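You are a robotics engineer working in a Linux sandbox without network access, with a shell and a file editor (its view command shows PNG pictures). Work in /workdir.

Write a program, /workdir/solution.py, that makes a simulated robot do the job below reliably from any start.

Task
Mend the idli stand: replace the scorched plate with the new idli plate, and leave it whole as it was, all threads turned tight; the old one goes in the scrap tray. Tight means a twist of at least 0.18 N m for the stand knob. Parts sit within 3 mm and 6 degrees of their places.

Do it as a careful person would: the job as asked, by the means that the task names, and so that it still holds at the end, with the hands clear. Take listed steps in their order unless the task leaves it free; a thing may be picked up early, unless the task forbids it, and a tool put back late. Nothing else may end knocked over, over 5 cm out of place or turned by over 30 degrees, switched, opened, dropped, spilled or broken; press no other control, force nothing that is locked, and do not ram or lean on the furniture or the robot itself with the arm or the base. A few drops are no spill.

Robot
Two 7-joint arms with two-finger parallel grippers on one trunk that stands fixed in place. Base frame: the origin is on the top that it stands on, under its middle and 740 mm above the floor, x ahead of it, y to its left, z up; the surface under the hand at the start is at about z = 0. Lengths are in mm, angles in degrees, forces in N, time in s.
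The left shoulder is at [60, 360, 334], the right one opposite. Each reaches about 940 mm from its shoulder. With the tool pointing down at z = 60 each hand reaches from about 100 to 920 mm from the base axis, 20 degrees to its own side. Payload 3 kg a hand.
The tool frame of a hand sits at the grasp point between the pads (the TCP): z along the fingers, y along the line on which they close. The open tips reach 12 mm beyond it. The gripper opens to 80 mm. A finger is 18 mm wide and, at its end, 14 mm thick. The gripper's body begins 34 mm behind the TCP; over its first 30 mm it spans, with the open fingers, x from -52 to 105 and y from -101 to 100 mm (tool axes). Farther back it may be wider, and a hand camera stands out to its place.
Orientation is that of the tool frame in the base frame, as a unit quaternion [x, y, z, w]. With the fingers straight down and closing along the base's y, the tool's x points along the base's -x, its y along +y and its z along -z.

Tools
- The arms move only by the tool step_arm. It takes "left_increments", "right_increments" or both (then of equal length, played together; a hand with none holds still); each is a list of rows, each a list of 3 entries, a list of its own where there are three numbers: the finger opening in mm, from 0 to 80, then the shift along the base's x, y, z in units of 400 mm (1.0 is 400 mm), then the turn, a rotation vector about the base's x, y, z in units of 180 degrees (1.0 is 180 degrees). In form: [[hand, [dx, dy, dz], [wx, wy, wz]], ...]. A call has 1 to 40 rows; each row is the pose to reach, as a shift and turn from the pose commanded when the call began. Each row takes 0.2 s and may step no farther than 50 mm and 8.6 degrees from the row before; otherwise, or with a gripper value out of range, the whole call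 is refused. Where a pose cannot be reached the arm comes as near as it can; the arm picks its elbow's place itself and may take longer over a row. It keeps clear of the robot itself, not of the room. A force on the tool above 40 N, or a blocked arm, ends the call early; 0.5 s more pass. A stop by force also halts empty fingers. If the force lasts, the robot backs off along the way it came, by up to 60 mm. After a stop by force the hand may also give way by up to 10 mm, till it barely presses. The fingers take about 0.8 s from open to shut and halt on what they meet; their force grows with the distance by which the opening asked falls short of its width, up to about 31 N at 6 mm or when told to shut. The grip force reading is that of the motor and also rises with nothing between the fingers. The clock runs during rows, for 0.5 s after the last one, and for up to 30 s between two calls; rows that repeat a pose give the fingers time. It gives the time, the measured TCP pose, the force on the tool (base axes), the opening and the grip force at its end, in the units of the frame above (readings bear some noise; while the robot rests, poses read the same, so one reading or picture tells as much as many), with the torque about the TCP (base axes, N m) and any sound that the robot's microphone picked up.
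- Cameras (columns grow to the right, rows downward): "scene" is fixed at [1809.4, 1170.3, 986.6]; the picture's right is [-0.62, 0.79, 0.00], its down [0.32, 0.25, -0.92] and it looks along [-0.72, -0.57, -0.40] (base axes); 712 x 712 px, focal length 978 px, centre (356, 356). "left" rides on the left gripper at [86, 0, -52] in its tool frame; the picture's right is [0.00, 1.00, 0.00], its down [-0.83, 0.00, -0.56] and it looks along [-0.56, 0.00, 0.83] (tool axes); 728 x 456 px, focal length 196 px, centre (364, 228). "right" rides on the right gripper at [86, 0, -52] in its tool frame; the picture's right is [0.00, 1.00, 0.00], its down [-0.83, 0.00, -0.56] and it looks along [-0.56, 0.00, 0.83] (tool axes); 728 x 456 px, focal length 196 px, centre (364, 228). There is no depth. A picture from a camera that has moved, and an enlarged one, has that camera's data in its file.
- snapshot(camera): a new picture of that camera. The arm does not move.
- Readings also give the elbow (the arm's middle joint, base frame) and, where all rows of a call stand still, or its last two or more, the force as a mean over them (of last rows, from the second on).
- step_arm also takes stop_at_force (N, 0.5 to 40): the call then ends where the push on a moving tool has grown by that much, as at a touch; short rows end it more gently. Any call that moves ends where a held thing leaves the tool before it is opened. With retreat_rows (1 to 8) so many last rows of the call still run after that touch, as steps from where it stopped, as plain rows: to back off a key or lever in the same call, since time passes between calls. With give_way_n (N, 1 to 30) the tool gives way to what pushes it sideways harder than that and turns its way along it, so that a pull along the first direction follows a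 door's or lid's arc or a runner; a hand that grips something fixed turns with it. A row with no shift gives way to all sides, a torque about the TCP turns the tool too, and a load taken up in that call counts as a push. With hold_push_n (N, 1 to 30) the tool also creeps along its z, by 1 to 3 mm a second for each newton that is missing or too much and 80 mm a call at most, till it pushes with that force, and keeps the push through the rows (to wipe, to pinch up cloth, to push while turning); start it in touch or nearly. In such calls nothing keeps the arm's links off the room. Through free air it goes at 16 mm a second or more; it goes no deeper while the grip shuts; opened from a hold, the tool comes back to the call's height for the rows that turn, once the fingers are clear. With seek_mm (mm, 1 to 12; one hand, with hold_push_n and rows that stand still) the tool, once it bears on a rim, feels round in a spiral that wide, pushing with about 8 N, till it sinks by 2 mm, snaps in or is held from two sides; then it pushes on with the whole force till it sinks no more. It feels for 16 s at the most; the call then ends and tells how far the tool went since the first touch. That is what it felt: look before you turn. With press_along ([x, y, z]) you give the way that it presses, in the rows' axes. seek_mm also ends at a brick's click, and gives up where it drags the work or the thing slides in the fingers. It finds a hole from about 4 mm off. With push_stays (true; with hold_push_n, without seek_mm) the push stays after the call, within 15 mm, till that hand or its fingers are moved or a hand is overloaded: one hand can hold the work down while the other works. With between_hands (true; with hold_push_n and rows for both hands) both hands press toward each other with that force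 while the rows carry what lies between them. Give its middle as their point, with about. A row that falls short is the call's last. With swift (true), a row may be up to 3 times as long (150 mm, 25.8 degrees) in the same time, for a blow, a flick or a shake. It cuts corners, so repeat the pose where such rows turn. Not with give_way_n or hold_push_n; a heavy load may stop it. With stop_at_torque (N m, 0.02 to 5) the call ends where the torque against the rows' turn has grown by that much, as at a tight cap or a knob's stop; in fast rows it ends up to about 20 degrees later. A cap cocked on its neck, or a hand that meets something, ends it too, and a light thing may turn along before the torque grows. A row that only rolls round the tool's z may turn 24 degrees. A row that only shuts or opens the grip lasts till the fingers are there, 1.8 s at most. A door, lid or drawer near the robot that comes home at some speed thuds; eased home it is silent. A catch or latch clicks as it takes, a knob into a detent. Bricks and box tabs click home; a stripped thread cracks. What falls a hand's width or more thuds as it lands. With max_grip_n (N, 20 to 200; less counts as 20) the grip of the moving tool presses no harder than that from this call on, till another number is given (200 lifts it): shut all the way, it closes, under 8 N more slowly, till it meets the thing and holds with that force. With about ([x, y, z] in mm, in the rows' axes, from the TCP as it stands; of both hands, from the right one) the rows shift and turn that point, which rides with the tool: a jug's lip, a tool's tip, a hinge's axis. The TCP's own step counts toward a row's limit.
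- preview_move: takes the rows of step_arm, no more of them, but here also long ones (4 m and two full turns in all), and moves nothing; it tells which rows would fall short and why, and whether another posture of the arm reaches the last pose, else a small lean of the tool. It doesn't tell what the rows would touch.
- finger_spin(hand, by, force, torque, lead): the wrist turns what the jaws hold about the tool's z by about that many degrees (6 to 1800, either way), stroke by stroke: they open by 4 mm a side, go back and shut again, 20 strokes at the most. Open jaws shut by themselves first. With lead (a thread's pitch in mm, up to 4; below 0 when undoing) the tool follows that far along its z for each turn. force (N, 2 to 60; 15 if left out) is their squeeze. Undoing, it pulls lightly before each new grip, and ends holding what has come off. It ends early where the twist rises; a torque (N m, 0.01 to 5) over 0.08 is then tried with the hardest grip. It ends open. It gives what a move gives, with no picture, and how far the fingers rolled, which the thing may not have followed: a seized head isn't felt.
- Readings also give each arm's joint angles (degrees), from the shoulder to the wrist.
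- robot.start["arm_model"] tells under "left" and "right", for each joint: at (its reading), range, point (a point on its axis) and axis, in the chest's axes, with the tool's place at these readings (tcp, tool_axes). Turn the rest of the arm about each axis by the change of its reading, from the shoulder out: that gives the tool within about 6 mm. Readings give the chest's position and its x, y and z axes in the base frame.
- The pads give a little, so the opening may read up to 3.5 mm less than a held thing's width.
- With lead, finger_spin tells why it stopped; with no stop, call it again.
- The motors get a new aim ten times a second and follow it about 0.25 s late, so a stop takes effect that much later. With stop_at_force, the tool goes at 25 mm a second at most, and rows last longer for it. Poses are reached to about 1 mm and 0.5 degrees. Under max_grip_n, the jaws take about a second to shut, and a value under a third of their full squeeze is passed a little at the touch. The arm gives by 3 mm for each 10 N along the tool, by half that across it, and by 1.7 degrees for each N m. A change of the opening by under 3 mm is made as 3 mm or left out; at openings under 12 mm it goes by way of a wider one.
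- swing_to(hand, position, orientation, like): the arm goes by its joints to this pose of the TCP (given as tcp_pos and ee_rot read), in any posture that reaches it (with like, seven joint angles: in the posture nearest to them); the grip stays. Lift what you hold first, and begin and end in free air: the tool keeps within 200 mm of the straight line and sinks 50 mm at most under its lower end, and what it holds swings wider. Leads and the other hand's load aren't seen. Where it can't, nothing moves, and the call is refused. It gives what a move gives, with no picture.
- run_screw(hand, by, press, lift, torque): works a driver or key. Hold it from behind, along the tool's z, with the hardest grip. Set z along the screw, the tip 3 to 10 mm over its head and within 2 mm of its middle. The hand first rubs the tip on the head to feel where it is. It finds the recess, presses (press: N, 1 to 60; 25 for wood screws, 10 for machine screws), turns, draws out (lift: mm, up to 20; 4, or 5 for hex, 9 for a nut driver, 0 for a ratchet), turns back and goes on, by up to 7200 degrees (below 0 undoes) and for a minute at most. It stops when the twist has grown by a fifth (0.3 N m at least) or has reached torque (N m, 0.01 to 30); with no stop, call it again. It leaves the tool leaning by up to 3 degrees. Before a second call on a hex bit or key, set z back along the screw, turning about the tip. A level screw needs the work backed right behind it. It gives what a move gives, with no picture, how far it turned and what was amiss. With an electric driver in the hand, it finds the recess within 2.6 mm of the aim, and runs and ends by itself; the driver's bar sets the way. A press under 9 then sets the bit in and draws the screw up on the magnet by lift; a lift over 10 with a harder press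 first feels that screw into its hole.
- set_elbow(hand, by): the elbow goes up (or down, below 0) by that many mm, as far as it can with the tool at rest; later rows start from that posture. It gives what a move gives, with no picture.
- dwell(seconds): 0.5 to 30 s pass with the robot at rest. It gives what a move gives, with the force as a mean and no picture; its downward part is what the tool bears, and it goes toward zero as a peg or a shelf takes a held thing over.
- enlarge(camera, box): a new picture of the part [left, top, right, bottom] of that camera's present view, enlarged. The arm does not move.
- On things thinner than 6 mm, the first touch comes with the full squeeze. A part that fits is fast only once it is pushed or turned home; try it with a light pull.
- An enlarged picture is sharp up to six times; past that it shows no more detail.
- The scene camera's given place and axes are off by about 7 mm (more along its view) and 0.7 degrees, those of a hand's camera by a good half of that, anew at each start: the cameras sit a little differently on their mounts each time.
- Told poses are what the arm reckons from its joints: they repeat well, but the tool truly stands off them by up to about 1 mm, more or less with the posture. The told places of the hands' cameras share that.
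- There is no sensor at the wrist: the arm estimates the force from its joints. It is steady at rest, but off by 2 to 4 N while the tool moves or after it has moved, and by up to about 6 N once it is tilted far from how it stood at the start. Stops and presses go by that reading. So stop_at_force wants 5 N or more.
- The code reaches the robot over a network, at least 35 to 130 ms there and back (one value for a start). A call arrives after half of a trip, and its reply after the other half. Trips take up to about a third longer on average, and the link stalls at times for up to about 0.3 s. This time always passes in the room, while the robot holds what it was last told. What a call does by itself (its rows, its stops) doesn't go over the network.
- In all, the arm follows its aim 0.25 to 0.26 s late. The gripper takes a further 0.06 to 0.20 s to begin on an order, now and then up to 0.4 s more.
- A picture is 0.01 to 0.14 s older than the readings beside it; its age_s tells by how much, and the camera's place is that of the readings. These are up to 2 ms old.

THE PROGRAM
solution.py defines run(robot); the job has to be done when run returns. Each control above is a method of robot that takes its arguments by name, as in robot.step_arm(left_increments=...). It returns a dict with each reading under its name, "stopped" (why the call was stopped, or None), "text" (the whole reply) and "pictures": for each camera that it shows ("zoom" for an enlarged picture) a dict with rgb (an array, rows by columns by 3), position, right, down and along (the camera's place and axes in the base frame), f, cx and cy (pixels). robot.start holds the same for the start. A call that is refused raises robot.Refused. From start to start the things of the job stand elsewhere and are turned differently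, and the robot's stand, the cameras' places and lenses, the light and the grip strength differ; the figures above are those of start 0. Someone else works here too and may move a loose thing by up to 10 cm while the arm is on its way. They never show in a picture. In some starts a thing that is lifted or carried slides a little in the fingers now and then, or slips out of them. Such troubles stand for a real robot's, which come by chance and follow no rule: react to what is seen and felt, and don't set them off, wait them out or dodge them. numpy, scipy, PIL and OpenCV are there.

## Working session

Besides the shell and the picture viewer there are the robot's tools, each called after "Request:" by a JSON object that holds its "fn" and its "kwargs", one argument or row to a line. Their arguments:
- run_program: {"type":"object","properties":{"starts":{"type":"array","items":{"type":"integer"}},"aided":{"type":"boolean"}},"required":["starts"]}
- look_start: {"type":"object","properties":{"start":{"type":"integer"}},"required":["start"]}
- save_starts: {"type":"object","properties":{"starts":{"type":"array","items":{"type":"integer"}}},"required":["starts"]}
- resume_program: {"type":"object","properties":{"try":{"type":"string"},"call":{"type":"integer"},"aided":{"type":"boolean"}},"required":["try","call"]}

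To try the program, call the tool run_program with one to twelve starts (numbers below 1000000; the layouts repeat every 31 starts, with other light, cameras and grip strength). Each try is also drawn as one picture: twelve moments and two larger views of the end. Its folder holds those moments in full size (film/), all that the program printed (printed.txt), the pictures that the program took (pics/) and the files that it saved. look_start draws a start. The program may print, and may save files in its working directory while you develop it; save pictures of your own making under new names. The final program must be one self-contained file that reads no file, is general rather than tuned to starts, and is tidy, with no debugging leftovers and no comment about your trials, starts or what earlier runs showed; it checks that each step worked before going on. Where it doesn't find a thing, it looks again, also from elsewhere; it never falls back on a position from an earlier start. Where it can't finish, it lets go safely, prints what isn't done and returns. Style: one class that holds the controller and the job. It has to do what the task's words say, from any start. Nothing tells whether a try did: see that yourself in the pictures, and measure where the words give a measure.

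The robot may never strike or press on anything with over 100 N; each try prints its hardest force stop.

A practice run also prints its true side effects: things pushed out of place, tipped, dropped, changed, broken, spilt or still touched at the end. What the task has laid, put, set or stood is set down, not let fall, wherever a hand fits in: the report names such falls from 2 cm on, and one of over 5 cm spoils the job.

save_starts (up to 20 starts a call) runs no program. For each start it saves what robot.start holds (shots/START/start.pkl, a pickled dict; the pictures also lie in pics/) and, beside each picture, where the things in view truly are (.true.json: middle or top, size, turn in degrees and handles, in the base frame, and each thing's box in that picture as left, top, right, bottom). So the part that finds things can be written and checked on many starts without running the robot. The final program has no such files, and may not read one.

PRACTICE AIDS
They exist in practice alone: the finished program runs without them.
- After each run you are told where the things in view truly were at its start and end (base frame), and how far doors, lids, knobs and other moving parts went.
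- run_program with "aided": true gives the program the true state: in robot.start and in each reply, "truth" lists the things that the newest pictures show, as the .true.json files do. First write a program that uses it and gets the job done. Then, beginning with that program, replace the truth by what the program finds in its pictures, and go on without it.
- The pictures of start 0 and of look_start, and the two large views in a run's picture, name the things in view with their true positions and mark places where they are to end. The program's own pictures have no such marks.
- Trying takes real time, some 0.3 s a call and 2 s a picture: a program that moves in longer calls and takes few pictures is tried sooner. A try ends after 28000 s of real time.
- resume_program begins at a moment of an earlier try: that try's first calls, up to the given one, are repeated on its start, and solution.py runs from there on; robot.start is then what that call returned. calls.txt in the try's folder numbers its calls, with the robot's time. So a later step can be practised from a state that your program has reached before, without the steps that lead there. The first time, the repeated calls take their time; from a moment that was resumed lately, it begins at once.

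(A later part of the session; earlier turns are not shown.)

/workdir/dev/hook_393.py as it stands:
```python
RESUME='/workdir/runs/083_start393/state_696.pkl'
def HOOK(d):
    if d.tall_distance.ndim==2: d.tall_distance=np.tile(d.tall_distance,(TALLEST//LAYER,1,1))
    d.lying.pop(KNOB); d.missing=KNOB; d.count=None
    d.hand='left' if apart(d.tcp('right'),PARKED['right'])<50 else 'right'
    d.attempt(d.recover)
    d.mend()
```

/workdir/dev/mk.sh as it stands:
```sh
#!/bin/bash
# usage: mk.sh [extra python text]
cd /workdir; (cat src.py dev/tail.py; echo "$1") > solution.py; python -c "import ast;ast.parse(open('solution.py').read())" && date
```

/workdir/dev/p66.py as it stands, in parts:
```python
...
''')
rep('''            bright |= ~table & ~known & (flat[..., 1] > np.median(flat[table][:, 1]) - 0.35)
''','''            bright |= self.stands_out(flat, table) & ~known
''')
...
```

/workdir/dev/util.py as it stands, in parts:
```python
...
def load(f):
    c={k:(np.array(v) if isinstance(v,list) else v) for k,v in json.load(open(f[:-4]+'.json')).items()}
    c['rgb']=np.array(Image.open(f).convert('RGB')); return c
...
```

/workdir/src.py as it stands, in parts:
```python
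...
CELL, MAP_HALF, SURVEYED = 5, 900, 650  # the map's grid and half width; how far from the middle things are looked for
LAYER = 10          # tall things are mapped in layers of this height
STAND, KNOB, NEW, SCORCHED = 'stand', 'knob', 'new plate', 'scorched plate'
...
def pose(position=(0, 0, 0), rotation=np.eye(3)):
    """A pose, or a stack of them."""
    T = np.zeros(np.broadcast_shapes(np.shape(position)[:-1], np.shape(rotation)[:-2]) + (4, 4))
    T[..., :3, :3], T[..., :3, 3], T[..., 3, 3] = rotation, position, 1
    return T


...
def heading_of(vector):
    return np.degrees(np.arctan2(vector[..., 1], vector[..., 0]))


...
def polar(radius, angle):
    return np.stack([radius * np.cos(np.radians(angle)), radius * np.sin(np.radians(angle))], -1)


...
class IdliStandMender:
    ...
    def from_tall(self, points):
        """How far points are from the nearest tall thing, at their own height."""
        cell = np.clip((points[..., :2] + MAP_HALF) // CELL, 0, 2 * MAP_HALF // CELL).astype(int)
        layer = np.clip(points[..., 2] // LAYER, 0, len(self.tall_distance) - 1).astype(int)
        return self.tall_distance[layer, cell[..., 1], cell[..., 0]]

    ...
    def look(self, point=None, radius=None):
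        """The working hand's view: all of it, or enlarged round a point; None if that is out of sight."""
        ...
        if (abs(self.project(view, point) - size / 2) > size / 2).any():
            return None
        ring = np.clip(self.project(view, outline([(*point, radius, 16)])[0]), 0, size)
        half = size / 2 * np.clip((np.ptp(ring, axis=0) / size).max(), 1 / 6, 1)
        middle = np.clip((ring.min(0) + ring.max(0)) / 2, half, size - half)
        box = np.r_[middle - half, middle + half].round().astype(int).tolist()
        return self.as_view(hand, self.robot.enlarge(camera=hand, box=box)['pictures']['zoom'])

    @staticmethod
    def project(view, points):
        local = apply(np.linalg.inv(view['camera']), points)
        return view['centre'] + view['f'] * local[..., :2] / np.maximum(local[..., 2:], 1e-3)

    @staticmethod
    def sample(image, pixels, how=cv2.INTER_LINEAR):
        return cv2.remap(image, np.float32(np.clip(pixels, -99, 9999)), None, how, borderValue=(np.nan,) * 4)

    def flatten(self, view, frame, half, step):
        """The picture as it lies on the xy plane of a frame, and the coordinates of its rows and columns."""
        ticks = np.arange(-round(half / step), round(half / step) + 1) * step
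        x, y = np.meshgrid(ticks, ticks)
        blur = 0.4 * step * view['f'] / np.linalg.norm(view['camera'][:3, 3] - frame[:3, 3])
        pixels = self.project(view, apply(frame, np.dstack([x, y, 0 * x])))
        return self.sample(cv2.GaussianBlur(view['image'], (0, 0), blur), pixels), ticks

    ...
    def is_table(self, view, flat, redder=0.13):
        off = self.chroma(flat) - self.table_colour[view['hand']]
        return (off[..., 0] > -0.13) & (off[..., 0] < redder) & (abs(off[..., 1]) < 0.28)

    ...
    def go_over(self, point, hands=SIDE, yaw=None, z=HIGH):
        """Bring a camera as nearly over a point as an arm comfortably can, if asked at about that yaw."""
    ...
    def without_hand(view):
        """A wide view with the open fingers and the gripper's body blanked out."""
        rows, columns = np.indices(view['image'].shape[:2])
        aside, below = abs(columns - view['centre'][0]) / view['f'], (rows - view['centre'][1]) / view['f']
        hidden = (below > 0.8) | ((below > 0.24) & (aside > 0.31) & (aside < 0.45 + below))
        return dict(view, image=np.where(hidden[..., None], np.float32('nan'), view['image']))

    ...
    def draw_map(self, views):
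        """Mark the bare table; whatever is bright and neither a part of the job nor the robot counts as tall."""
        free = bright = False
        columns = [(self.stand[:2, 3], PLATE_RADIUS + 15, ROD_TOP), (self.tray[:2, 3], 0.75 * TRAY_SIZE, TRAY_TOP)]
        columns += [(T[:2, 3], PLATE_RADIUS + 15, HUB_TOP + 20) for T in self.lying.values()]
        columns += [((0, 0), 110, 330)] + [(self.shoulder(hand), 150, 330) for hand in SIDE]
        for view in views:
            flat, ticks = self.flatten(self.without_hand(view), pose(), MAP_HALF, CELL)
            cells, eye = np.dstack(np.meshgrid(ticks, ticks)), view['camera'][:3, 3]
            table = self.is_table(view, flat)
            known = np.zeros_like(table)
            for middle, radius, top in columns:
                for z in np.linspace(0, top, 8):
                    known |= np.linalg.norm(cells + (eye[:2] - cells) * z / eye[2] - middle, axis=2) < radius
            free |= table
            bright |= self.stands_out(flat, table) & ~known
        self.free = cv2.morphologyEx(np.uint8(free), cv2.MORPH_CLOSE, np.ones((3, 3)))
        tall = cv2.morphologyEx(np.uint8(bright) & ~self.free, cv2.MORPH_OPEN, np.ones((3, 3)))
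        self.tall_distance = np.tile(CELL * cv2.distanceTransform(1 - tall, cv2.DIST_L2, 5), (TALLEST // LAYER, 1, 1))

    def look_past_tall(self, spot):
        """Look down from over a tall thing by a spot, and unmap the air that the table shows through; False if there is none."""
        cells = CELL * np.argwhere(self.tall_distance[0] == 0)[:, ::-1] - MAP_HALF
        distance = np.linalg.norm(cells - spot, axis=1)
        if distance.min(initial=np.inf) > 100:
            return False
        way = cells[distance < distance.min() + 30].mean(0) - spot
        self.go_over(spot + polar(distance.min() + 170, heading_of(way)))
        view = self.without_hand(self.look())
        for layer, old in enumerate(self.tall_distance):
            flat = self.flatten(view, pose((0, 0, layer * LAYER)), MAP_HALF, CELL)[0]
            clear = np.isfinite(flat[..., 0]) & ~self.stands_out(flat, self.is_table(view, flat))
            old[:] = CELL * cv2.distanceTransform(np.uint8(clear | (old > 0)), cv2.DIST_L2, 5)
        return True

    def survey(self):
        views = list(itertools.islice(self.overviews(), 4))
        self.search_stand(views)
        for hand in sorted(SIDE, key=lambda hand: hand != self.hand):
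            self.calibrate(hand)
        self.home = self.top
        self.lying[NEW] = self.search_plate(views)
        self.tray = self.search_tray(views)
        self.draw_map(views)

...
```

Request:
{"fn": "resume_program", "kwargs": {
  "try": "082_start393",
  "call": 576,
  "aided": true
}}

```text
start 393: the program ran to its end; ended at 1154 s after 133 calls; force stops 0; side effects: none; picture: runs/084_start393/film.png
truly, at the start (base frame, mm): idli stand foot middle [358.0, 295.0, 82.0], turned -111.0 degrees; idli plate middle [294.0, 444.0, 21.0], turned -85.0 degrees; idli plate middle [358.0, 295.0, 69.0], turned -58.0 degrees; idli plate middle [359.0, 295.0, 99.0], turned -118.0 degrees; idli plate middle [359.0, 295.0, 129.0], turned -58.0 degrees; stand knob middle [358.0, 295.0, 163.0], turned -112.0 degrees; scorched plate middle [359.0, 294.0, 39.0], turned -126.0 degrees; scrap top [304.0, 5.0, 4.0], turned -68.0 degrees; idli stand leaflet middle [622.0, 175.0, 133.0], turned -100.0 degrees; scrap tray middle [304.0, 5.0, 14.0], turned -68.0 degrees
truly, at the end (base frame, mm): idli stand foot middle [358.0, 294.0, 82.0], turned -103.0 degrees; idli plate middle [358.0, 294.0, 39.0], turned -104.0 degrees; idli plate middle [358.0, 294.0, 69.0], turned -44.0 degrees; idli plate middle [358.0, 294.0, 99.0], turned -104.0 degrees; idli plate middle [358.0, 293.0, 129.0], turned -44.0 degrees; stand knob middle [476.0, 49.0, 13.0], turned 78.0 degrees; scorched plate middle [305.0, 5.0, 25.0], turned -117.0 degrees; scrap top [303.0, 5.0, 4.0], turned -68.0 degrees
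right knob: no arm has a clear way to the knob
right knob: no arm has a clear way to the knob
right knob: no arm has a clear way to the knob
right knob: no arm has a clear way to the knob
right knob: no arm has a clear way to the knob
right knob: no arm has a clear way to the knob
right knob: no arm has a clear way to the knob
right knob: no arm has a clear way to the knob
right knob: no arm has a clear way to the knob
right knob: no arm has a clear way to the knob
right knob: no arm has a clear way to the knob
Not done: the knob has not been screwed on tight; the work has not been looked over.
```

```bash
cd /workdir && grep -v EXTRA runs/084_start393/log.txt | head -30 | cut -c1-220; ls runs/084_start393/ runs/084_start393/pics | head -60 | tr '\n' ' '; cat > dev/t_carve.py <<'E'
import pickle,sys,glob
import numpy as np, cv2
sys.path.insert(0,'/workdir')
from src import *
f=sorted(glob.glob(sys.argv[1]+'/state_*.pkl'))[int(sys.argv[2])]
S=pickle.load(open(f,'rb'))
d=IdliStandMender.__new__(IdliStandMender); d.__dict__.update(S)
k=d.lying[KNOB]; print(f,k.round(1))
print([int(d.from_tall(np.r_[k[:2,3],z])) for z in range(0,290,20)])
ims=[]
for L in (0,5,8,12,20,27):
    m=np.uint8(d.tall_distance[L]>0)*255; m=cv2.cvtColor(m,cv2.COLOR_GRAY2BGR)
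    c=((k[:2,3]+MAP_HALF)//CELL).astype(int); cv2.circle(m,tuple(int(v) for v in c),2,(0,0,255),-1)
    ims.append(cv2.resize(m[120:300,220:361],None,fx=3,fy=3,interpolation=cv2.INTER_NEAREST))
cv2.imwrite('dev/v_carve.png',np.vstack([np.hstack(ims[:3]),np.hstack(ims[3:])]))
E
python dev/t_carve.py runs/084_start393 3
```

```text
 696  871.6 > recover
 703  878.1 . see_stand l -> 4 <357.0 292.4 108.8 y-13.8 t0.1> False q0.80
 703  878.1 . > search_knob
 710  884.1 TRUTH stand foot [358, 294, 82] y-103 t0 | idli plate [358, 294, 39] y-104 t0 | idli plate [358, 294, 69] y-44 t0 | idli plate [358, 294, 99] y-104 t0 | idli plate [358, 293, 129] y-44 t0 | stand knob [476, 4
 710  884.1 > right_knob
 710  884.1 . set_out l -> None [ 33  25   3  74   2 114   6]
 710  884.1 . set_out l -> None [ 33  25   3  74   2 114   6]
 713  895.0 . set_out l -> None [  20    3    8  120    3   22 -185]
 713  895.0 . set_out l -> None [  20    3    8  120    3   22 -185]
 713  895.0 . ! right_knob RuntimeError('no arm has a clear way to the knob') at ['right_knob'] <640.7 58.7 380.1 y150.0 t145.8> 80.0
 713  895.0 > recover
 720  908.6 . see_stand l -> 4 <357.2 292.4 108.6 y-13.8 t0.1> False q0.78
 721  908.6 TRUTH stand foot [358, 294, 82] y-103 t0 | idli plate [358, 294, 39] y-104 t0 | idli plate [358, 294, 69] y-44 t0 | idli plate [358, 294, 99] y-104 t0 | idli plate [358, 293, 129] y-44 t0 | stand knob [476, 4
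 721  908.6 > right_knob
 721  908.6 . set_out l -> None [  6 -15   2 126   5 103   7]
 721  908.6 . set_out l -> None [  6 -15   2 126   5 103   7]
 724  919.5 . set_out l -> None [  23    3    5  120    3   22 -185]
 724  919.5 . set_out l -> None [  23    3    5  120    3   22 -185]
 724  919.5 . ! right_knob RuntimeError('no arm has a clear way to the knob') at ['right_knob'] <640.7 60.8 380.1 y150.2 t145.9> 80.0
 724  919.5 > recover
 731  933.0 . see_stand l -> 4 <357.1 292.2 108.4 y-13.8 t0.2> False q0.75
 732  933.0 TRUTH stand foot [358, 294, 82] y-103 t0 | idli plate [358, 294, 39] y-104 t0 | idli plate [358, 294, 69] y-44 t0 | idli plate [358, 294, 99] y-104 t0 | idli plate [358, 293, 129] y-44 t0 | stand knob [476, 4
 732  933.0 > right_knob
 732  933.0 . set_out l -> None [  5 -15   3 126   5 103   7]
 732  933.0 . set_out l -> None [  5 -15   3 126   5 103   7]
 735  943.9 . set_out l -> None [  22    3    6  120    3   23 -186]
 735  943.9 . set_out l -> None [  22    3    6  120    3   23 -186]
 735  943.9 . ! right_knob RuntimeError('no arm has a clear way to the knob') at ['right_knob'] <640.6 60.1 380.0 y150.0 t146.0> 80.0
 735  943.9 > recover
 742  957.5 . see_stand l -> 4 <357.1 292.6 108.4 y-13.8 t0.1> False q0.79
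runs/084_start393/: calls.txt film film.png log.txt pics printed.txt solution.py state_696.pkl state_710.pkl state_713.pkl state_721.pkl state_724.pkl state_732.pkl state_735.pkl state_743.pkl state_746.pkl state_754.pkl state_757.pkl state_765.pkl state_768.pkl state_776.pkl state_779.pkl state_787.pkl state_790.pkl state_798.pkl state_801.pkl state_809.pkl state_812.pkl state_820.pkl  runs/084_start393/pics: 630_zoom.json 630_zoom.png 637_zoom.json 637_zoom.png 638_zoom.json 638_zoom.png 640_left.json 640_left.png 643_zoom.json 643_zoom.png 644_left.json 644_left.png 647_left.json 647_left.png 654_zoom.json 654_zoom.png 655_left.json 655_left.png 659_left.json 659_left.png 666_zoom.json 666_zoom.png 667_left.json 667_left.png 670_left.json 670_left.png 677_zoom.json 677_zoom.png runs/084_start393/state_721.pkl [[  1.    0.    0.  475.3]
 [  0.   -1.   -0.   47.1]
 [  0.    0.   -1.    0. ]
 [  0.    0.    0.    1. ]]
[31, 31, 40, 46, 55, 35, 40, 38, 35, 32, 31, 31, 31, 31, 31]
```

View /workdir/dev/v_carve.png

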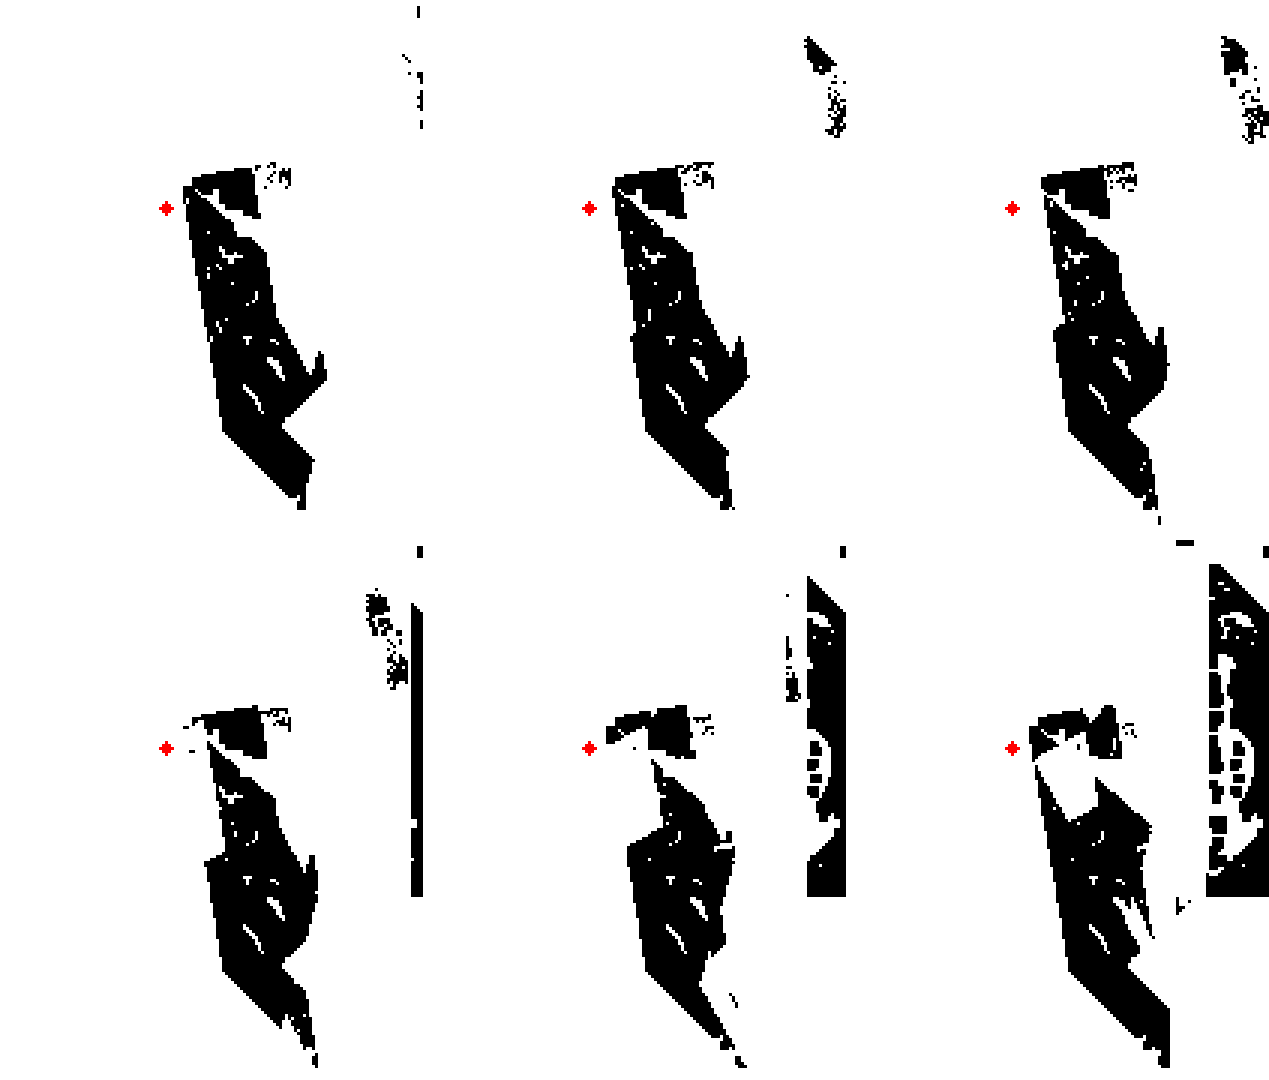

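```bash
cd /workdir && cat > dev/p67.py <<'E'
s=open('src.py').read()
def rep(a,b):
    global s
    assert s.count(a)==1,(s.count(a),a); s=s.replace(a,b)
rep('''            bright |= self.stands_out(flat, table) & ~known
''','''            bright |= ~table & ~known & (flat[..., 1] > np.median(flat[table][:, 1]) - 0.35)
''')
rep('''    @staticmethod
    def stands_out(flat, table):
        """Where a picture shows something bright that is not the table."""
        return ~table & (flat[..., 1] > np.median(flat[table][:, 1]) - 0.35)

''','')
i=s.index('    def look_past_tall'); j=s.index('    def survey')
s=s[:i]+'''    def look_past_tall(self, spot):
        """Look down from over a tall thing near a spot, in case it leans away; return whether there is such a thing.

        The air on and above each line of sight to the bare table is taken off the map.
        """
        ways = CELL * np.argwhere(self.tall_distance[0] == 0)[:, ::-1] - MAP_HALF - spot
        lengths = np.linalg.norm(ways, axis=1)
        if lengths.min(initial=np.inf) > 100:
            return False
        heading = heading_of(ways[lengths < lengths.min() + 20].mean(0))
        self.go_over(spot + polar(lengths.min() + 180, heading), yaw=heading + 180)
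        view = self.without_hand(self.look())
        table = np.uint8(self.is_table(view, self.flatten(view, pose(), MAP_HALF, CELL)[0]))
        table = cv2.morphologyEx(cv2.morphologyEx(table, cv2.MORPH_OPEN, np.ones((3, 3))), cv2.MORPH_CLOSE, np.ones((11, 11)))
        eye, clear = (view['camera'][:2, 3] + MAP_HALF) / CELL, 0
        for layer, distance in enumerate(self.tall_distance):
            share = layer * LAYER / view['camera'][2, 3]
            clear |= cv2.warpAffine(table, np.c_[(1 - share) * np.eye(2), share * eye], table.shape)
            distance[:] = CELL * cv2.distanceTransform(clear | (distance > 0), cv2.DIST_L2, 5)
        return True

'''+s[j:]
open('src.py','w').write(s)
E
python dev/p67.py; awk 'length>128' src.py; sed -i 's/^    d.mend()/    globals()["MOST_TROUBLES"]=3; d.mend()/' dev/hook_393.py; dev/mk.sh "$(cat dev/hook_393.py)"
```

```text
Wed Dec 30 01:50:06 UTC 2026
```

Request:
{"fn": "resume_program", "kwargs": {
  "try": "082_start393",
  "call": 576,
  "aided": true
}}

```text
start 393: the program ran to its end; ended at 1468 s after 439 calls; force stops 0; side effects: none; picture: runs/085_start393/film.png
truly, at the start (base frame, mm): idli stand foot middle [358.0, 295.0, 82.0], turned -111.0 degrees; idli plate middle [294.0, 444.0, 21.0], turned -85.0 degrees; idli plate middle [358.0, 295.0, 69.0], turned -58.0 degrees; idli plate middle [359.0, 295.0, 99.0], turned -118.0 degrees; idli plate middle [359.0, 295.0, 129.0], turned -58.0 degrees; stand knob middle [358.0, 295.0, 163.0], turned -112.0 degrees; scorched plate middle [359.0, 294.0, 39.0], turned -126.0 degrees; scrap top [304.0, 5.0, 4.0], turned -68.0 degrees; idli stand leaflet middle [622.0, 175.0, 133.0], turned -100.0 degrees; scrap tray middle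 [304.0, 5.0, 14.0], turned -68.0 degrees
truly, at the end (base frame, mm): idli stand foot middle [358.0, 294.0, 82.0], turned -112.0 degrees; idli plate middle [358.0, 294.0, 39.0], turned -114.0 degrees; idli plate middle [358.0, 294.0, 69.0], turned -55.0 degrees; idli plate middle [358.0, 294.0, 99.0], turned -114.0 degrees; idli plate middle [358.0, 294.0, 129.0], turned -57.0 degrees; stand knob middle [358.0, 294.0, 163.0], turned -139.0 degrees; scorched plate middle [305.0, 5.0, 25.0], turned -117.0 degrees; scrap top [303.0, 5.0, 4.0], turned -68.0 degrees
right knob: the knob has been moved
right knob: the knob has been moved
right knob: the left hand stopped in row 7 (left hand): the held thing left the tool; the commanded pose is now the measured one
Done: the stand is mended, its knob tightened with about 0.39 N m.
```

```bash
cd /workdir && ls runs | tail -8 && grep -v EXTRA runs/085_start393/log.txt | head -150; wc -l src.py
```

```text
082_start393
082_start400
082_start402
083_start358
083_start389
083_start393
084_start393
085_start393
 696  871.6 > recover
 703  878.0 . see_stand l -> 4 <356.9 292.3 109.2 y-13.7 t0.2> False q0.77
 703  878.0 . > search_knob
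 710  883.8 TRUTH stand foot [358, 294, 82] y-103 t0 | idli plate [358, 294, 39] y-104 t0 | idli plate [358, 294, 69] y-44 t0 | idli plate [358, 294, 99] y-104 t0 | idli plate [358, 293, 129] y-44 t0 | stand knob [476, 49, 13] y78 t180 | ched plate [305, 5, 25] y-117 t0
 710  883.8 > right_knob
 710  883.8 . set_out l -> None [ 33  25   2  74   3 114   6]
 710  883.8 . set_out l -> None [ 33  25   2  74   3 114   6]
 713  893.2 . set_out l -> None [  33    8   -1  110  -31   36 -126]
 717  901.6 . set_out l -> (<474.8 47.3 17.0 y180.0 t150.0>,<490.0 -140.0 17.0 y-135.0 t150.0>) [ 48  30  10  94 -37  68 -60]
 721  905.0 . see_lying l knob 110 -> <479.6 46.7 0.0 y-10.0 t90.0> q0.77
 721  905.0 . ! right_knob RuntimeError('the knob has been moved') at ['right_knob', 'fetch_knob', 'check_lying'] <474.5 47.1 219.6 y180.0 t149.9> 80.0
 721  905.0 > recover
 730  915.5 . see_stand l -> 4 <357.0 292.4 108.4 y-13.7 t0.1> False q0.79
 731  915.5 TRUTH stand foot [358, 294, 82] y-103 t0 | idli plate [358, 294, 39] y-104 t0 | idli plate [358, 294, 69] y-44 t0 | idli plate [358, 294, 99] y-104 t0 | idli plate [358, 293, 129] y-44 t0 | stand knob [476, 49, 13] y78 t180 | ched plate [305, 5, 25] y-117 t0
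 731  915.5 > right_knob
 731  915.5 . set_out l -> None [  9 -15   0 126   5 103   8]
 735  927.5 . set_out l -> (<479.6 46.7 17.0 y170.0 t150.0>,<490.0 -140.0 17.0 y125.0 t150.0>) [  27   20   22  123  -14    9 -177]
 739  931.0 . see_lying l knob 110 -> <477.8 46.3 0.0 y-180.0 t180.0> q0.79
 739  931.0 . ! right_knob RuntimeError('the knob has been moved') at ['right_knob', 'fetch_knob', 'check_lying'] <479.7 47.0 219.8 y169.8 t149.9> 80.0
 739  931.0 > recover
 748  941.9 . see_stand l -> 4 <357.2 292.6 109.0 y-13.8 t0.2> False q0.83
 749  941.9 TRUTH stand foot [358, 294, 82] y-103 t0 | idli plate [358, 294, 39] y-104 t0 | idli plate [358, 294, 69] y-44 t0 | idli plate [358, 294, 99] y-104 t0 | idli plate [358, 293, 129] y-44 t0 | stand knob [476, 49, 13] y78 t180 | ched plate [305, 5, 25] y-117 t0
 749  941.9 > right_knob
 749  941.9 . set_out l -> None [ 10 -15  -1 126   4 102   8]
 753  951.1 . set_out l -> (<477.8 46.3 17.0 y180.0 t150.0>,<490.0 -140.0 17.0 y-135.0 t150.0>) [ 47  30  11  94 -38  69 -59]
 757  954.6 . see_lying l knob 110 -> <474.0 47.5 0.0 y-180.0 t180.0> q0.83
 760  957.4 . see_lying l knob 20 -> <477.4 47.1 0.0 y-180.0 t180.0> q0.83
 770  968.6 . close_on l knob (23,36) -> None <477.3 47.0 17.0 y179.6 t150.2> 28.6 32.1
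 771  968.6 . STOP step_arm left [476.9, 47.0, 92.0] F [0.2, -2.2, -0.6] M [0.62, -0.19, -0.14] w 0.0 stopped in row 7 (left hand): the held thing left the tool; the commanded pose is now the measured one {}
 771  970.4 . ! right_knob RuntimeError('the left hand stopped in row 7 (left hand): the held thing left the tool; the commanded pose is now the measured one') at ['right_knob', 'fetch_knob', 'lift', 'move'] <476.9 47.0 92.0 y179.6 t150.2> 0.0
 771  970.4 > recover
 780  982.2 . see_stand l -> 4 <357.0 292.3 108.6 y-13.8 t0.1> False q0.80
 780  982.2 . > search_knob
 787  988.6 TRUTH stand foot [358, 294, 82] y-103 t0 | idli plate [358, 294, 39] y-104 t0 | idli plate [358, 294, 69] y-44 t0 | idli plate [358, 294, 99] y-104 t0 | idli plate [358, 293, 129] y-44 t0 | stand knob [479, 71, 14] y-17 t90 | ched plate [305, 5, 25] y-117 t0
 787  988.6 > right_knob
 787  988.6 . set_out l -> None [ 32  23   2  78   2 113   4]
 791  995.9 . set_out l -> (<475.2 65.6 17.0 y-20.0 t165.0>,<480.0 -150.0 17.0 y-20.0 t165.0>) [ 83  25 -33 111   9  36  27]
 795  999.4 . see_lying l knob 110 -> <476.0 65.6 0.0 y-110.0 t90.0> q0.80
 798 1002.3 . see_lying l knob 20 -> <473.6 66.4 0.0 y-110.0 t90.0> q0.80
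 808 1013.6 . close_on l knob (23,36) -> None <474.6 66.7 17.5 y-20.4 t165.1> 26.0 32.3
 813 1030.7 . STOP step_arm left [480.8, -150.0, 17.1] F [0.5, -1.6, -1.7] M [0.37, -0.11, -0.08] w 26.0 stopped in row 6 (left hand): the force on the tool changed by as much as was asked; the commanded pose now li {}
 818 1037.3 . see_lying l knob 40 -> <480.0 -155.6 0.0 y-110.0 t90.0> q0.80
 819 1037.3 TRUTH stand foot [358, 294, 82] y-103 t0 | idli plate [358, 294, 39] y-104 t0 | idli plate [358, 294, 69] y-44 t0 | idli plate [358, 294, 99] y-104 t0 | idli plate [358, 293, 129] y-44 t0 | stand knob [483, -151, 14] y-20 t90 | ched plate [305, 5, 25] y-117 t0
 819 1037.3 > right_knob
 825 1048.8 . set_out l -> (<480.0 -155.6 17.0 y-110.0 t130.0>,<390.0 -210.0 17.0 y-110.0 t150.0>) [ 39  21  19 114  34  32 -81]
 829 1053.9 . see_lying l knob 110 -> <480.8 -156.0 0.0 y-110.0 t90.0> q0.80
 832 1056.8 . see_lying l knob 20 -> <480.6 -156.0 0.0 y-110.0 t90.0> q0.80
 842 1067.7 . close_on l knob (23,36) -> None <480.2 -156.7 16.7 y-109.9 t130.0> 29.3 32.2
 847 1085.3 . STOP step_arm left [390.5, -210.7, 20.4] F [-1.0, 1.9, 0.0] M [0.0, -0.15, 0.4] w 29.3 stopped in row 6 (left hand): the force on the tool changed by as much as was asked; the commanded pose now li {}
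 848 1087.1 . STOP step_arm left [390.3, -210.6, 20.3] F [-0.2, 1.8, 1.5] M [0.07, 0.1, 0.16] w 29.3 stopped in row 3 (left hand): the force on the tool changed by as much as was asked; the commanded pose now li {}
 853 1093.0 . see_lying l knob 40 -> <389.6 -210.4 0.0 y-0.0 t0.0> q0.80
 854 1093.0 TRUTH stand foot [358, 294, 82] y-103 t0 | idli plate [358, 294, 39] y-104 t0 | idli plate [358, 294, 69] y-44 t0 | idli plate [358, 294, 99] y-104 t0 | idli plate [358, 293, 129] y-44 t0 | stand knob [391, -210, 13] y-92 t0 | ched plate [305, 5, 25] y-117 t0
 854 1093.0 > align_top
 860 1101.6 . set_out l -> (<357.0 292.3 150.0 y30.0 t138.0>,<357.0 292.3 150.0 y26.9 t138.0>) [ -1  -9   2 147  19  81  18]
 861 1101.6 . see_stand l -> 4 <357.0 292.5 108.2 y-13.8 t0.1> False q0.90
 866 1108.5 . grip_top l -> None <358.4 293.7 146.7 y29.8 t138.1> 21.6 30.1
 870 1111.0 . STOP step_arm left [358.7, 293.4, 146.7] F [-0.1, 2.6, 1.5] M [-0.18, 0.09, 0.36] w 21.6 stopped in row 4 (left hand): the force on the tool changed by as much as was asked; the commanded pose now li {}
 875 1116.3 . see_stand l -> 4 <356.8 292.2 108.1 y-16.9 t0.2> False q0.90
 876 1116.3 TRUTH stand foot [358, 294, 82] y-103 t0 | idli plate [358, 294, 39] y-104 t0 | idli plate [358, 294, 69] y-44 t0 | idli plate [358, 294, 99] y-104 t0 | idli plate [358, 293, 129] y-47 t0 | stand knob [391, -210, 13] y-92 t0 | ched plate [305, 5, 25] y-117 t0
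 876 1116.3 > put_knob_on
 885 1137.3 . set_out r -> (<389.6 -210.4 17.0 y-0.0 t180.0>,<356.9 292.2 167.0 y-0.0 t180.0>) [ 36  43  40  82 -29  66  80]
 886 1137.3 . see_stand r -> 4 <357.5 292.9 108.1 y-16.7 t0.2> False q0.88
 889 1143.9 . see_lying r knob 110 -> <391.2 -210.4 0.0 y-0.0 t0.0> q0.88
 892 1146.8 . see_lying r knob 20 -> <391.2 -210.4 0.0 y-0.0 t0.0> q0.88
 899 1156.1 . close_on r knob (23,36) -> None <391.3 -210.1 16.3 y0.0 t179.7> 30.0 31.9
 905 1171.1 . see_stand r -> 4 <357.5 292.8 108.4 y-16.7 t0.2> False q0.83
 906 1171.1 . see_knob_height r -> 181.00
 914 1178.0 . STOP step_arm right [357.3, 292.9, 172.5] F [-0.8, -0.4, 2.3] M [0.26, -0.14, 0.16] w 30.0 stopped in row 7 (right hand): the force on the tool changed by as much as was asked; the commanded pose now l {}
 914 1180.2 . thread r <357.4 292.9 165.4 y-0.0 t180.0> 14 25 -> None <357.3 292.9 172.5 y-0.0 t179.9> 30.0 32.1
 915 1180.2 . see_knob_height r -> 156.25
 920 1184.0 TRUTH stand foot [358, 293, 82] y-103 t0 | idli plate [357, 293, 39] y-104 t0 | idli plate [358, 292, 69] y-44 t0 | idli plate [358, 292, 99] y-104 t0 | idli plate [357, 292, 129] y-47 t0 | stand knob [358, 293, 169] y-92 t0 | ched plate [305, 5, 25] y-117 t0
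 920 1184.0 > tighten
 926 1191.4 . set_out r -> (<357.4 292.9 167.0 y45.0 t180.0>,<357.4 292.9 167.0 y45.0 t180.0>) [ 47  39  25  82 -17  63  30]
 927 1191.4 . see_stand r -> 4 <357.2 291.7 108.0 y-16.7 t0.1> False q0.76
 941 1207.6 . see_stand r -> 4 <356.5 292.4 108.1 y-17.8 t0.3> False q0.74
 941 1207.6 . twist r -> (1.13,0.09) <356.1 294.0 171.6 y-30.3 t179.7> 29.1 32.2
 947 1217.0 . see_stand r -> 4 <357.4 294.1 108.4 y-19.6 t0.1> False q0.72
 947 1217.0 . twist r -> (1.78,-0.04) <356.1 295.3 172.7 y-30.3 t179.5> 28.7 31.9
 953 1226.9 . see_stand r -> 4 <356.3 294.8 108.9 y-21.8 t0.6> False q0.77
 953 1226.9 . twist r -> (2.23,-0.08) <354.8 296.4 172.1 y-30.3 t179.3> 29.3 31.2
 961 1236.2 . see_stand r -> 4 <357.4 292.7 108.0 y-21.2 t0.2> False q0.71
 963 1239.8 . see_stand r -> 4 <359.4 293.6 108.6 y-24.4 t0.4> False q0.68
 963 1239.8 . twist r -> (3.18,0.02) <357.9 294.7 171.7 y-29.9 t179.3> 29.8 31.7
 969 1249.1 . see_stand r -> 4 <356.8 292.6 108.2 y-24.3 t0.3> False q0.73
 969 1249.1 . twist r -> (0.11,-0.01) <355.9 294.1 171.0 y-30.1 t179.9> 30.0 32.0
 975 1257.7 . see_stand r -> 4 <356.1 292.1 108.2 y-24.4 t0.3> False q0.73
 975 1257.7 . twist r -> (0.19,0.10) <355.8 293.6 171.1 y-30.2 t179.9> 29.9 32.8
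 981 1267.1 . see_stand r -> 4 <356.2 294.0 108.2 y-26.0 t0.2> False q0.67
 981 1267.1 . twist r -> (1.56,0.04) <355.0 295.7 169.6 y-30.0 t179.7> 29.3 31.9
 987 1276.0 . see_stand r -> 4 <360.6 293.8 109.0 y-32.8 t0.5> False q0.66
 987 1276.0 . twist r -> (6.82,0.02) <358.2 295.6 169.8 y-30.4 t179.2> 28.5 31.9
 995 1285.4 . see_stand r -> 4 <356.8 291.0 108.1 y-32.3 t0.3> False q0.65
 997 1289.0 . see_stand r -> 4 <357.3 293.0 108.1 y-33.4 t0.2> False q0.68
 997 1289.0 . twist r -> (1.08,-0.01) <357.1 294.3 169.6 y-30.4 t179.7> 29.2 31.7
1003 1298.8 . see_stand r -> 4 <357.4 293.8 108.4 y-36.3 t0.1> False q0.67
1003 1298.8 . twist r -> (2.90,-0.02) <356.7 295.3 169.0 y-30.4 t179.4> 29.7 31.7
1009 1308.3 . see_stand r -> 4 <358.9 294.6 108.5 y-39.8 t0.2> False q0.69
1009 1308.3 . twist r -> (3.59,-0.07) <357.0 296.7 167.9 y-30.0 t179.4> 30.0 32.0
1017 1318.0 . see_stand r -> 4 <357.2 291.5 108.2 y-40.0 t0.3> False q0.67
1019 1321.6 . see_stand r -> 4 <357.6 292.9 108.1 y-40.6 t0.2> False q0.71
1019 1321.6 . twist r -> (0.58,0.05) <357.9 294.0 167.9 y-30.4 t179.7> 29.9 31.7
1025 1331.2 . see_stand r -> 4 <357.1 293.2 108.1 y-41.3 t0.2> False q0.71
1025 1331.2 . twist r -> (0.65,-0.02) <356.5 294.7 168.5 y-30.3 t179.5> 29.5 31.6
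1031 1340.2 . see_stand r -> 4 <360.1 293.6 108.3 y-48.1 t0.2> False q0.69
1031 1340.2 . twist r -> (6.87,0.01) <358.7 295.4 166.6 y-30.4 t179.5> 28.5 32.2
1042 1354.2 . see_stand r -> 4 <357.3 290.0 108.2 y-48.1 t0.3> False q0.67
1044 1356.6 . see_stand r -> 4 <357.5 290.7 107.9 y-47.9 t0.1> False q0.71
1044 1356.6 . twist r -> (0.13,0.13) <358.5 291.8 167.2 y52.5 t179.7> 29.3 32.2
1048 1360.9 . see_stand r -> 4 <357.3 291.7 108.1 y-48.5 t0.1> False q0.68
1048 1360.9 . twist r -> (0.61,0.09) <358.3 292.8 167.4 y44.7 t179.6> 29.3 31.6
1052 1365.2 . see_stand r -> 4 <357.0 292.4 107.9 y-49.4 t0.1> False q0.70
1052 1365.2 . twist r -> (0.85,0.18) <357.9 293.6 167.2 y37.6 t179.5> 29.2 32.2
1056 1369.5 . see_stand r -> 4 <356.9 292.3 107.9 y-49.6 t0.2> False q0.71
1056 1369.5 . twist r -> (0.20,0.12) <358.0 293.6 167.1 y29.8 t179.6> 29.2 32.3
1060 1373.9 . see_stand r -> 4 <356.9 292.3 107.9 y-49.8 t0.2> False q0.69
1060 1373.9 . twist r -> (0.17,0.10) <358.1 293.6 167.1 y22.6 t179.5> 29.2 32.3
1064 1378.2 . see_stand r -> 4 <357.4 292.4 107.8 y-50.5 t0.1> False q0.71
1064 1378.2 . twist r -> (0.77,0.15) <358.6 293.4 167.0 y14.9 t179.5> 29.1 31.8
1068 1382.5 . see_stand r -> 4 <357.4 292.3 108.0 y-50.7 t0.1> False q0.68
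1068 1382.5 . twist r -> (0.15,0.19) <358.5 293.4 167.0 y7.8 t179.5> 29.1 31.7
1072 1386.8 . see_stand r -> 4 <357.4 292.1 107.9 y-52.9 t0.2> False q0.71
1072 1386.8 . twist r -> (2.23,0.20) <358.7 293.0 166.9 y0.2 t179.5> 29.0 32.1
1076 1391.1 . see_stand r -> 4 <357.5 293.0 108.2 y-53.9 t0.2> False q0.71
1076 1391.1 . twist r -> (0.96,0.21) <358.0 293.7 166.8 y-7.5 t179.5> 28.6 32.4
1080 1395.4 . see_stand r -> 4 <357.5 293.3 108.0 y-54.7 t0.2> False q0.70
1080 1395.4 . twist r -> (0.84,0.25) <358.2 294.0 166.8 y-14.8 t179.4> 28.5 31.9
1084 1399.7 . see_stand r -> 4 <357.6 292.7 107.9 y-55.9 t0.2> False q0.71
1084 1399.7 . twist r -> (1.21,0.38) <358.3 293.6 166.7 y-22.0 t179.3> 28.5 31.9
1088 1404.0 . see_stand r -> 4 <358.0 292.7 108.0 y-61.6 t0.3> False q0.70
1088 1404.0 . twist r -> (5.70,0.41) <358.5 293.6 166.7 y-29.5 t179.3> 28.6 31.7
1089 1404.0 . see_knob_height r -> 148.50
1096 1411.9 TRUTH stand foot [359, 293, 82] y-146 t0 | idli plate [358, 293, 39] y-149 t0 | idli plate [358, 293, 69] y-89 t0 | idli plate [358, 293, 99] y-148 t0 | idli plate [358, 293, 129] y-92 t0 | stand knob [359, 293, 163] y-173 t0 | ched plate [305, 5, 25] y-117 t0
1096 1411.9 > put_back
1102 1424.9 . set_out r -> (<358.0 292.8 167.0 y-135.0 t180.0>,<358.0 293.8 167.0 y-101.3 t180.0>) [  59   37    8   82   -5   61 -190]
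1105 1427.9 . see_stand r -> 4 <357.8 292.6 108.0 y-61.7 t0.3> False q0.74
1112 1435.5 . see_stand r -> 4 <358.0 292.6 108.2 y-61.6 t0.2> False q0.67
1116 1440.4 . see_stand r -> 4 <357.5 293.1 108.4 y-27.9 t0.5> False q0.70
1123 1447.3 TRUTH stand foot [358, 294, 82] y-112 t0 | idli plate [358, 294, 39] y-114 t0 | idli plate [358, 294, 69] y-55 t0 | idli plate [358, 294, 99] y-114 t0 | idli plate [358, 294, 129] y-57 t0 | stand knob [358, 294, 163] y-139 t0 | ched plate [305, 5, 25] y-117 t0
1123 1447.3 > inspect
1128 1453.2 . see_stand r -> 4 <357.5 293.1 107.8 y-27.3 t0.1> False q0.86
1132 1459.5 . see_lying r scorched plate 110 -> <305.0 4.6 4.2 y33.0 t0.1> q0.87
1133 1459.5 TRUTH stand foot [358, 294, 82] y-112 t0 | idli plate [358, 294, 39] y-114 t0 | idli plate [358, 294, 69] y-55 t0 | idli plate [358, 294, 99] y-114 t0 | idli plate [358, 294, 129] y-57 t0 | stand knob [358, 294, 163] y-139 t0 | ched plate [305, 5, 25] y-117 t0
1740 src.py
```

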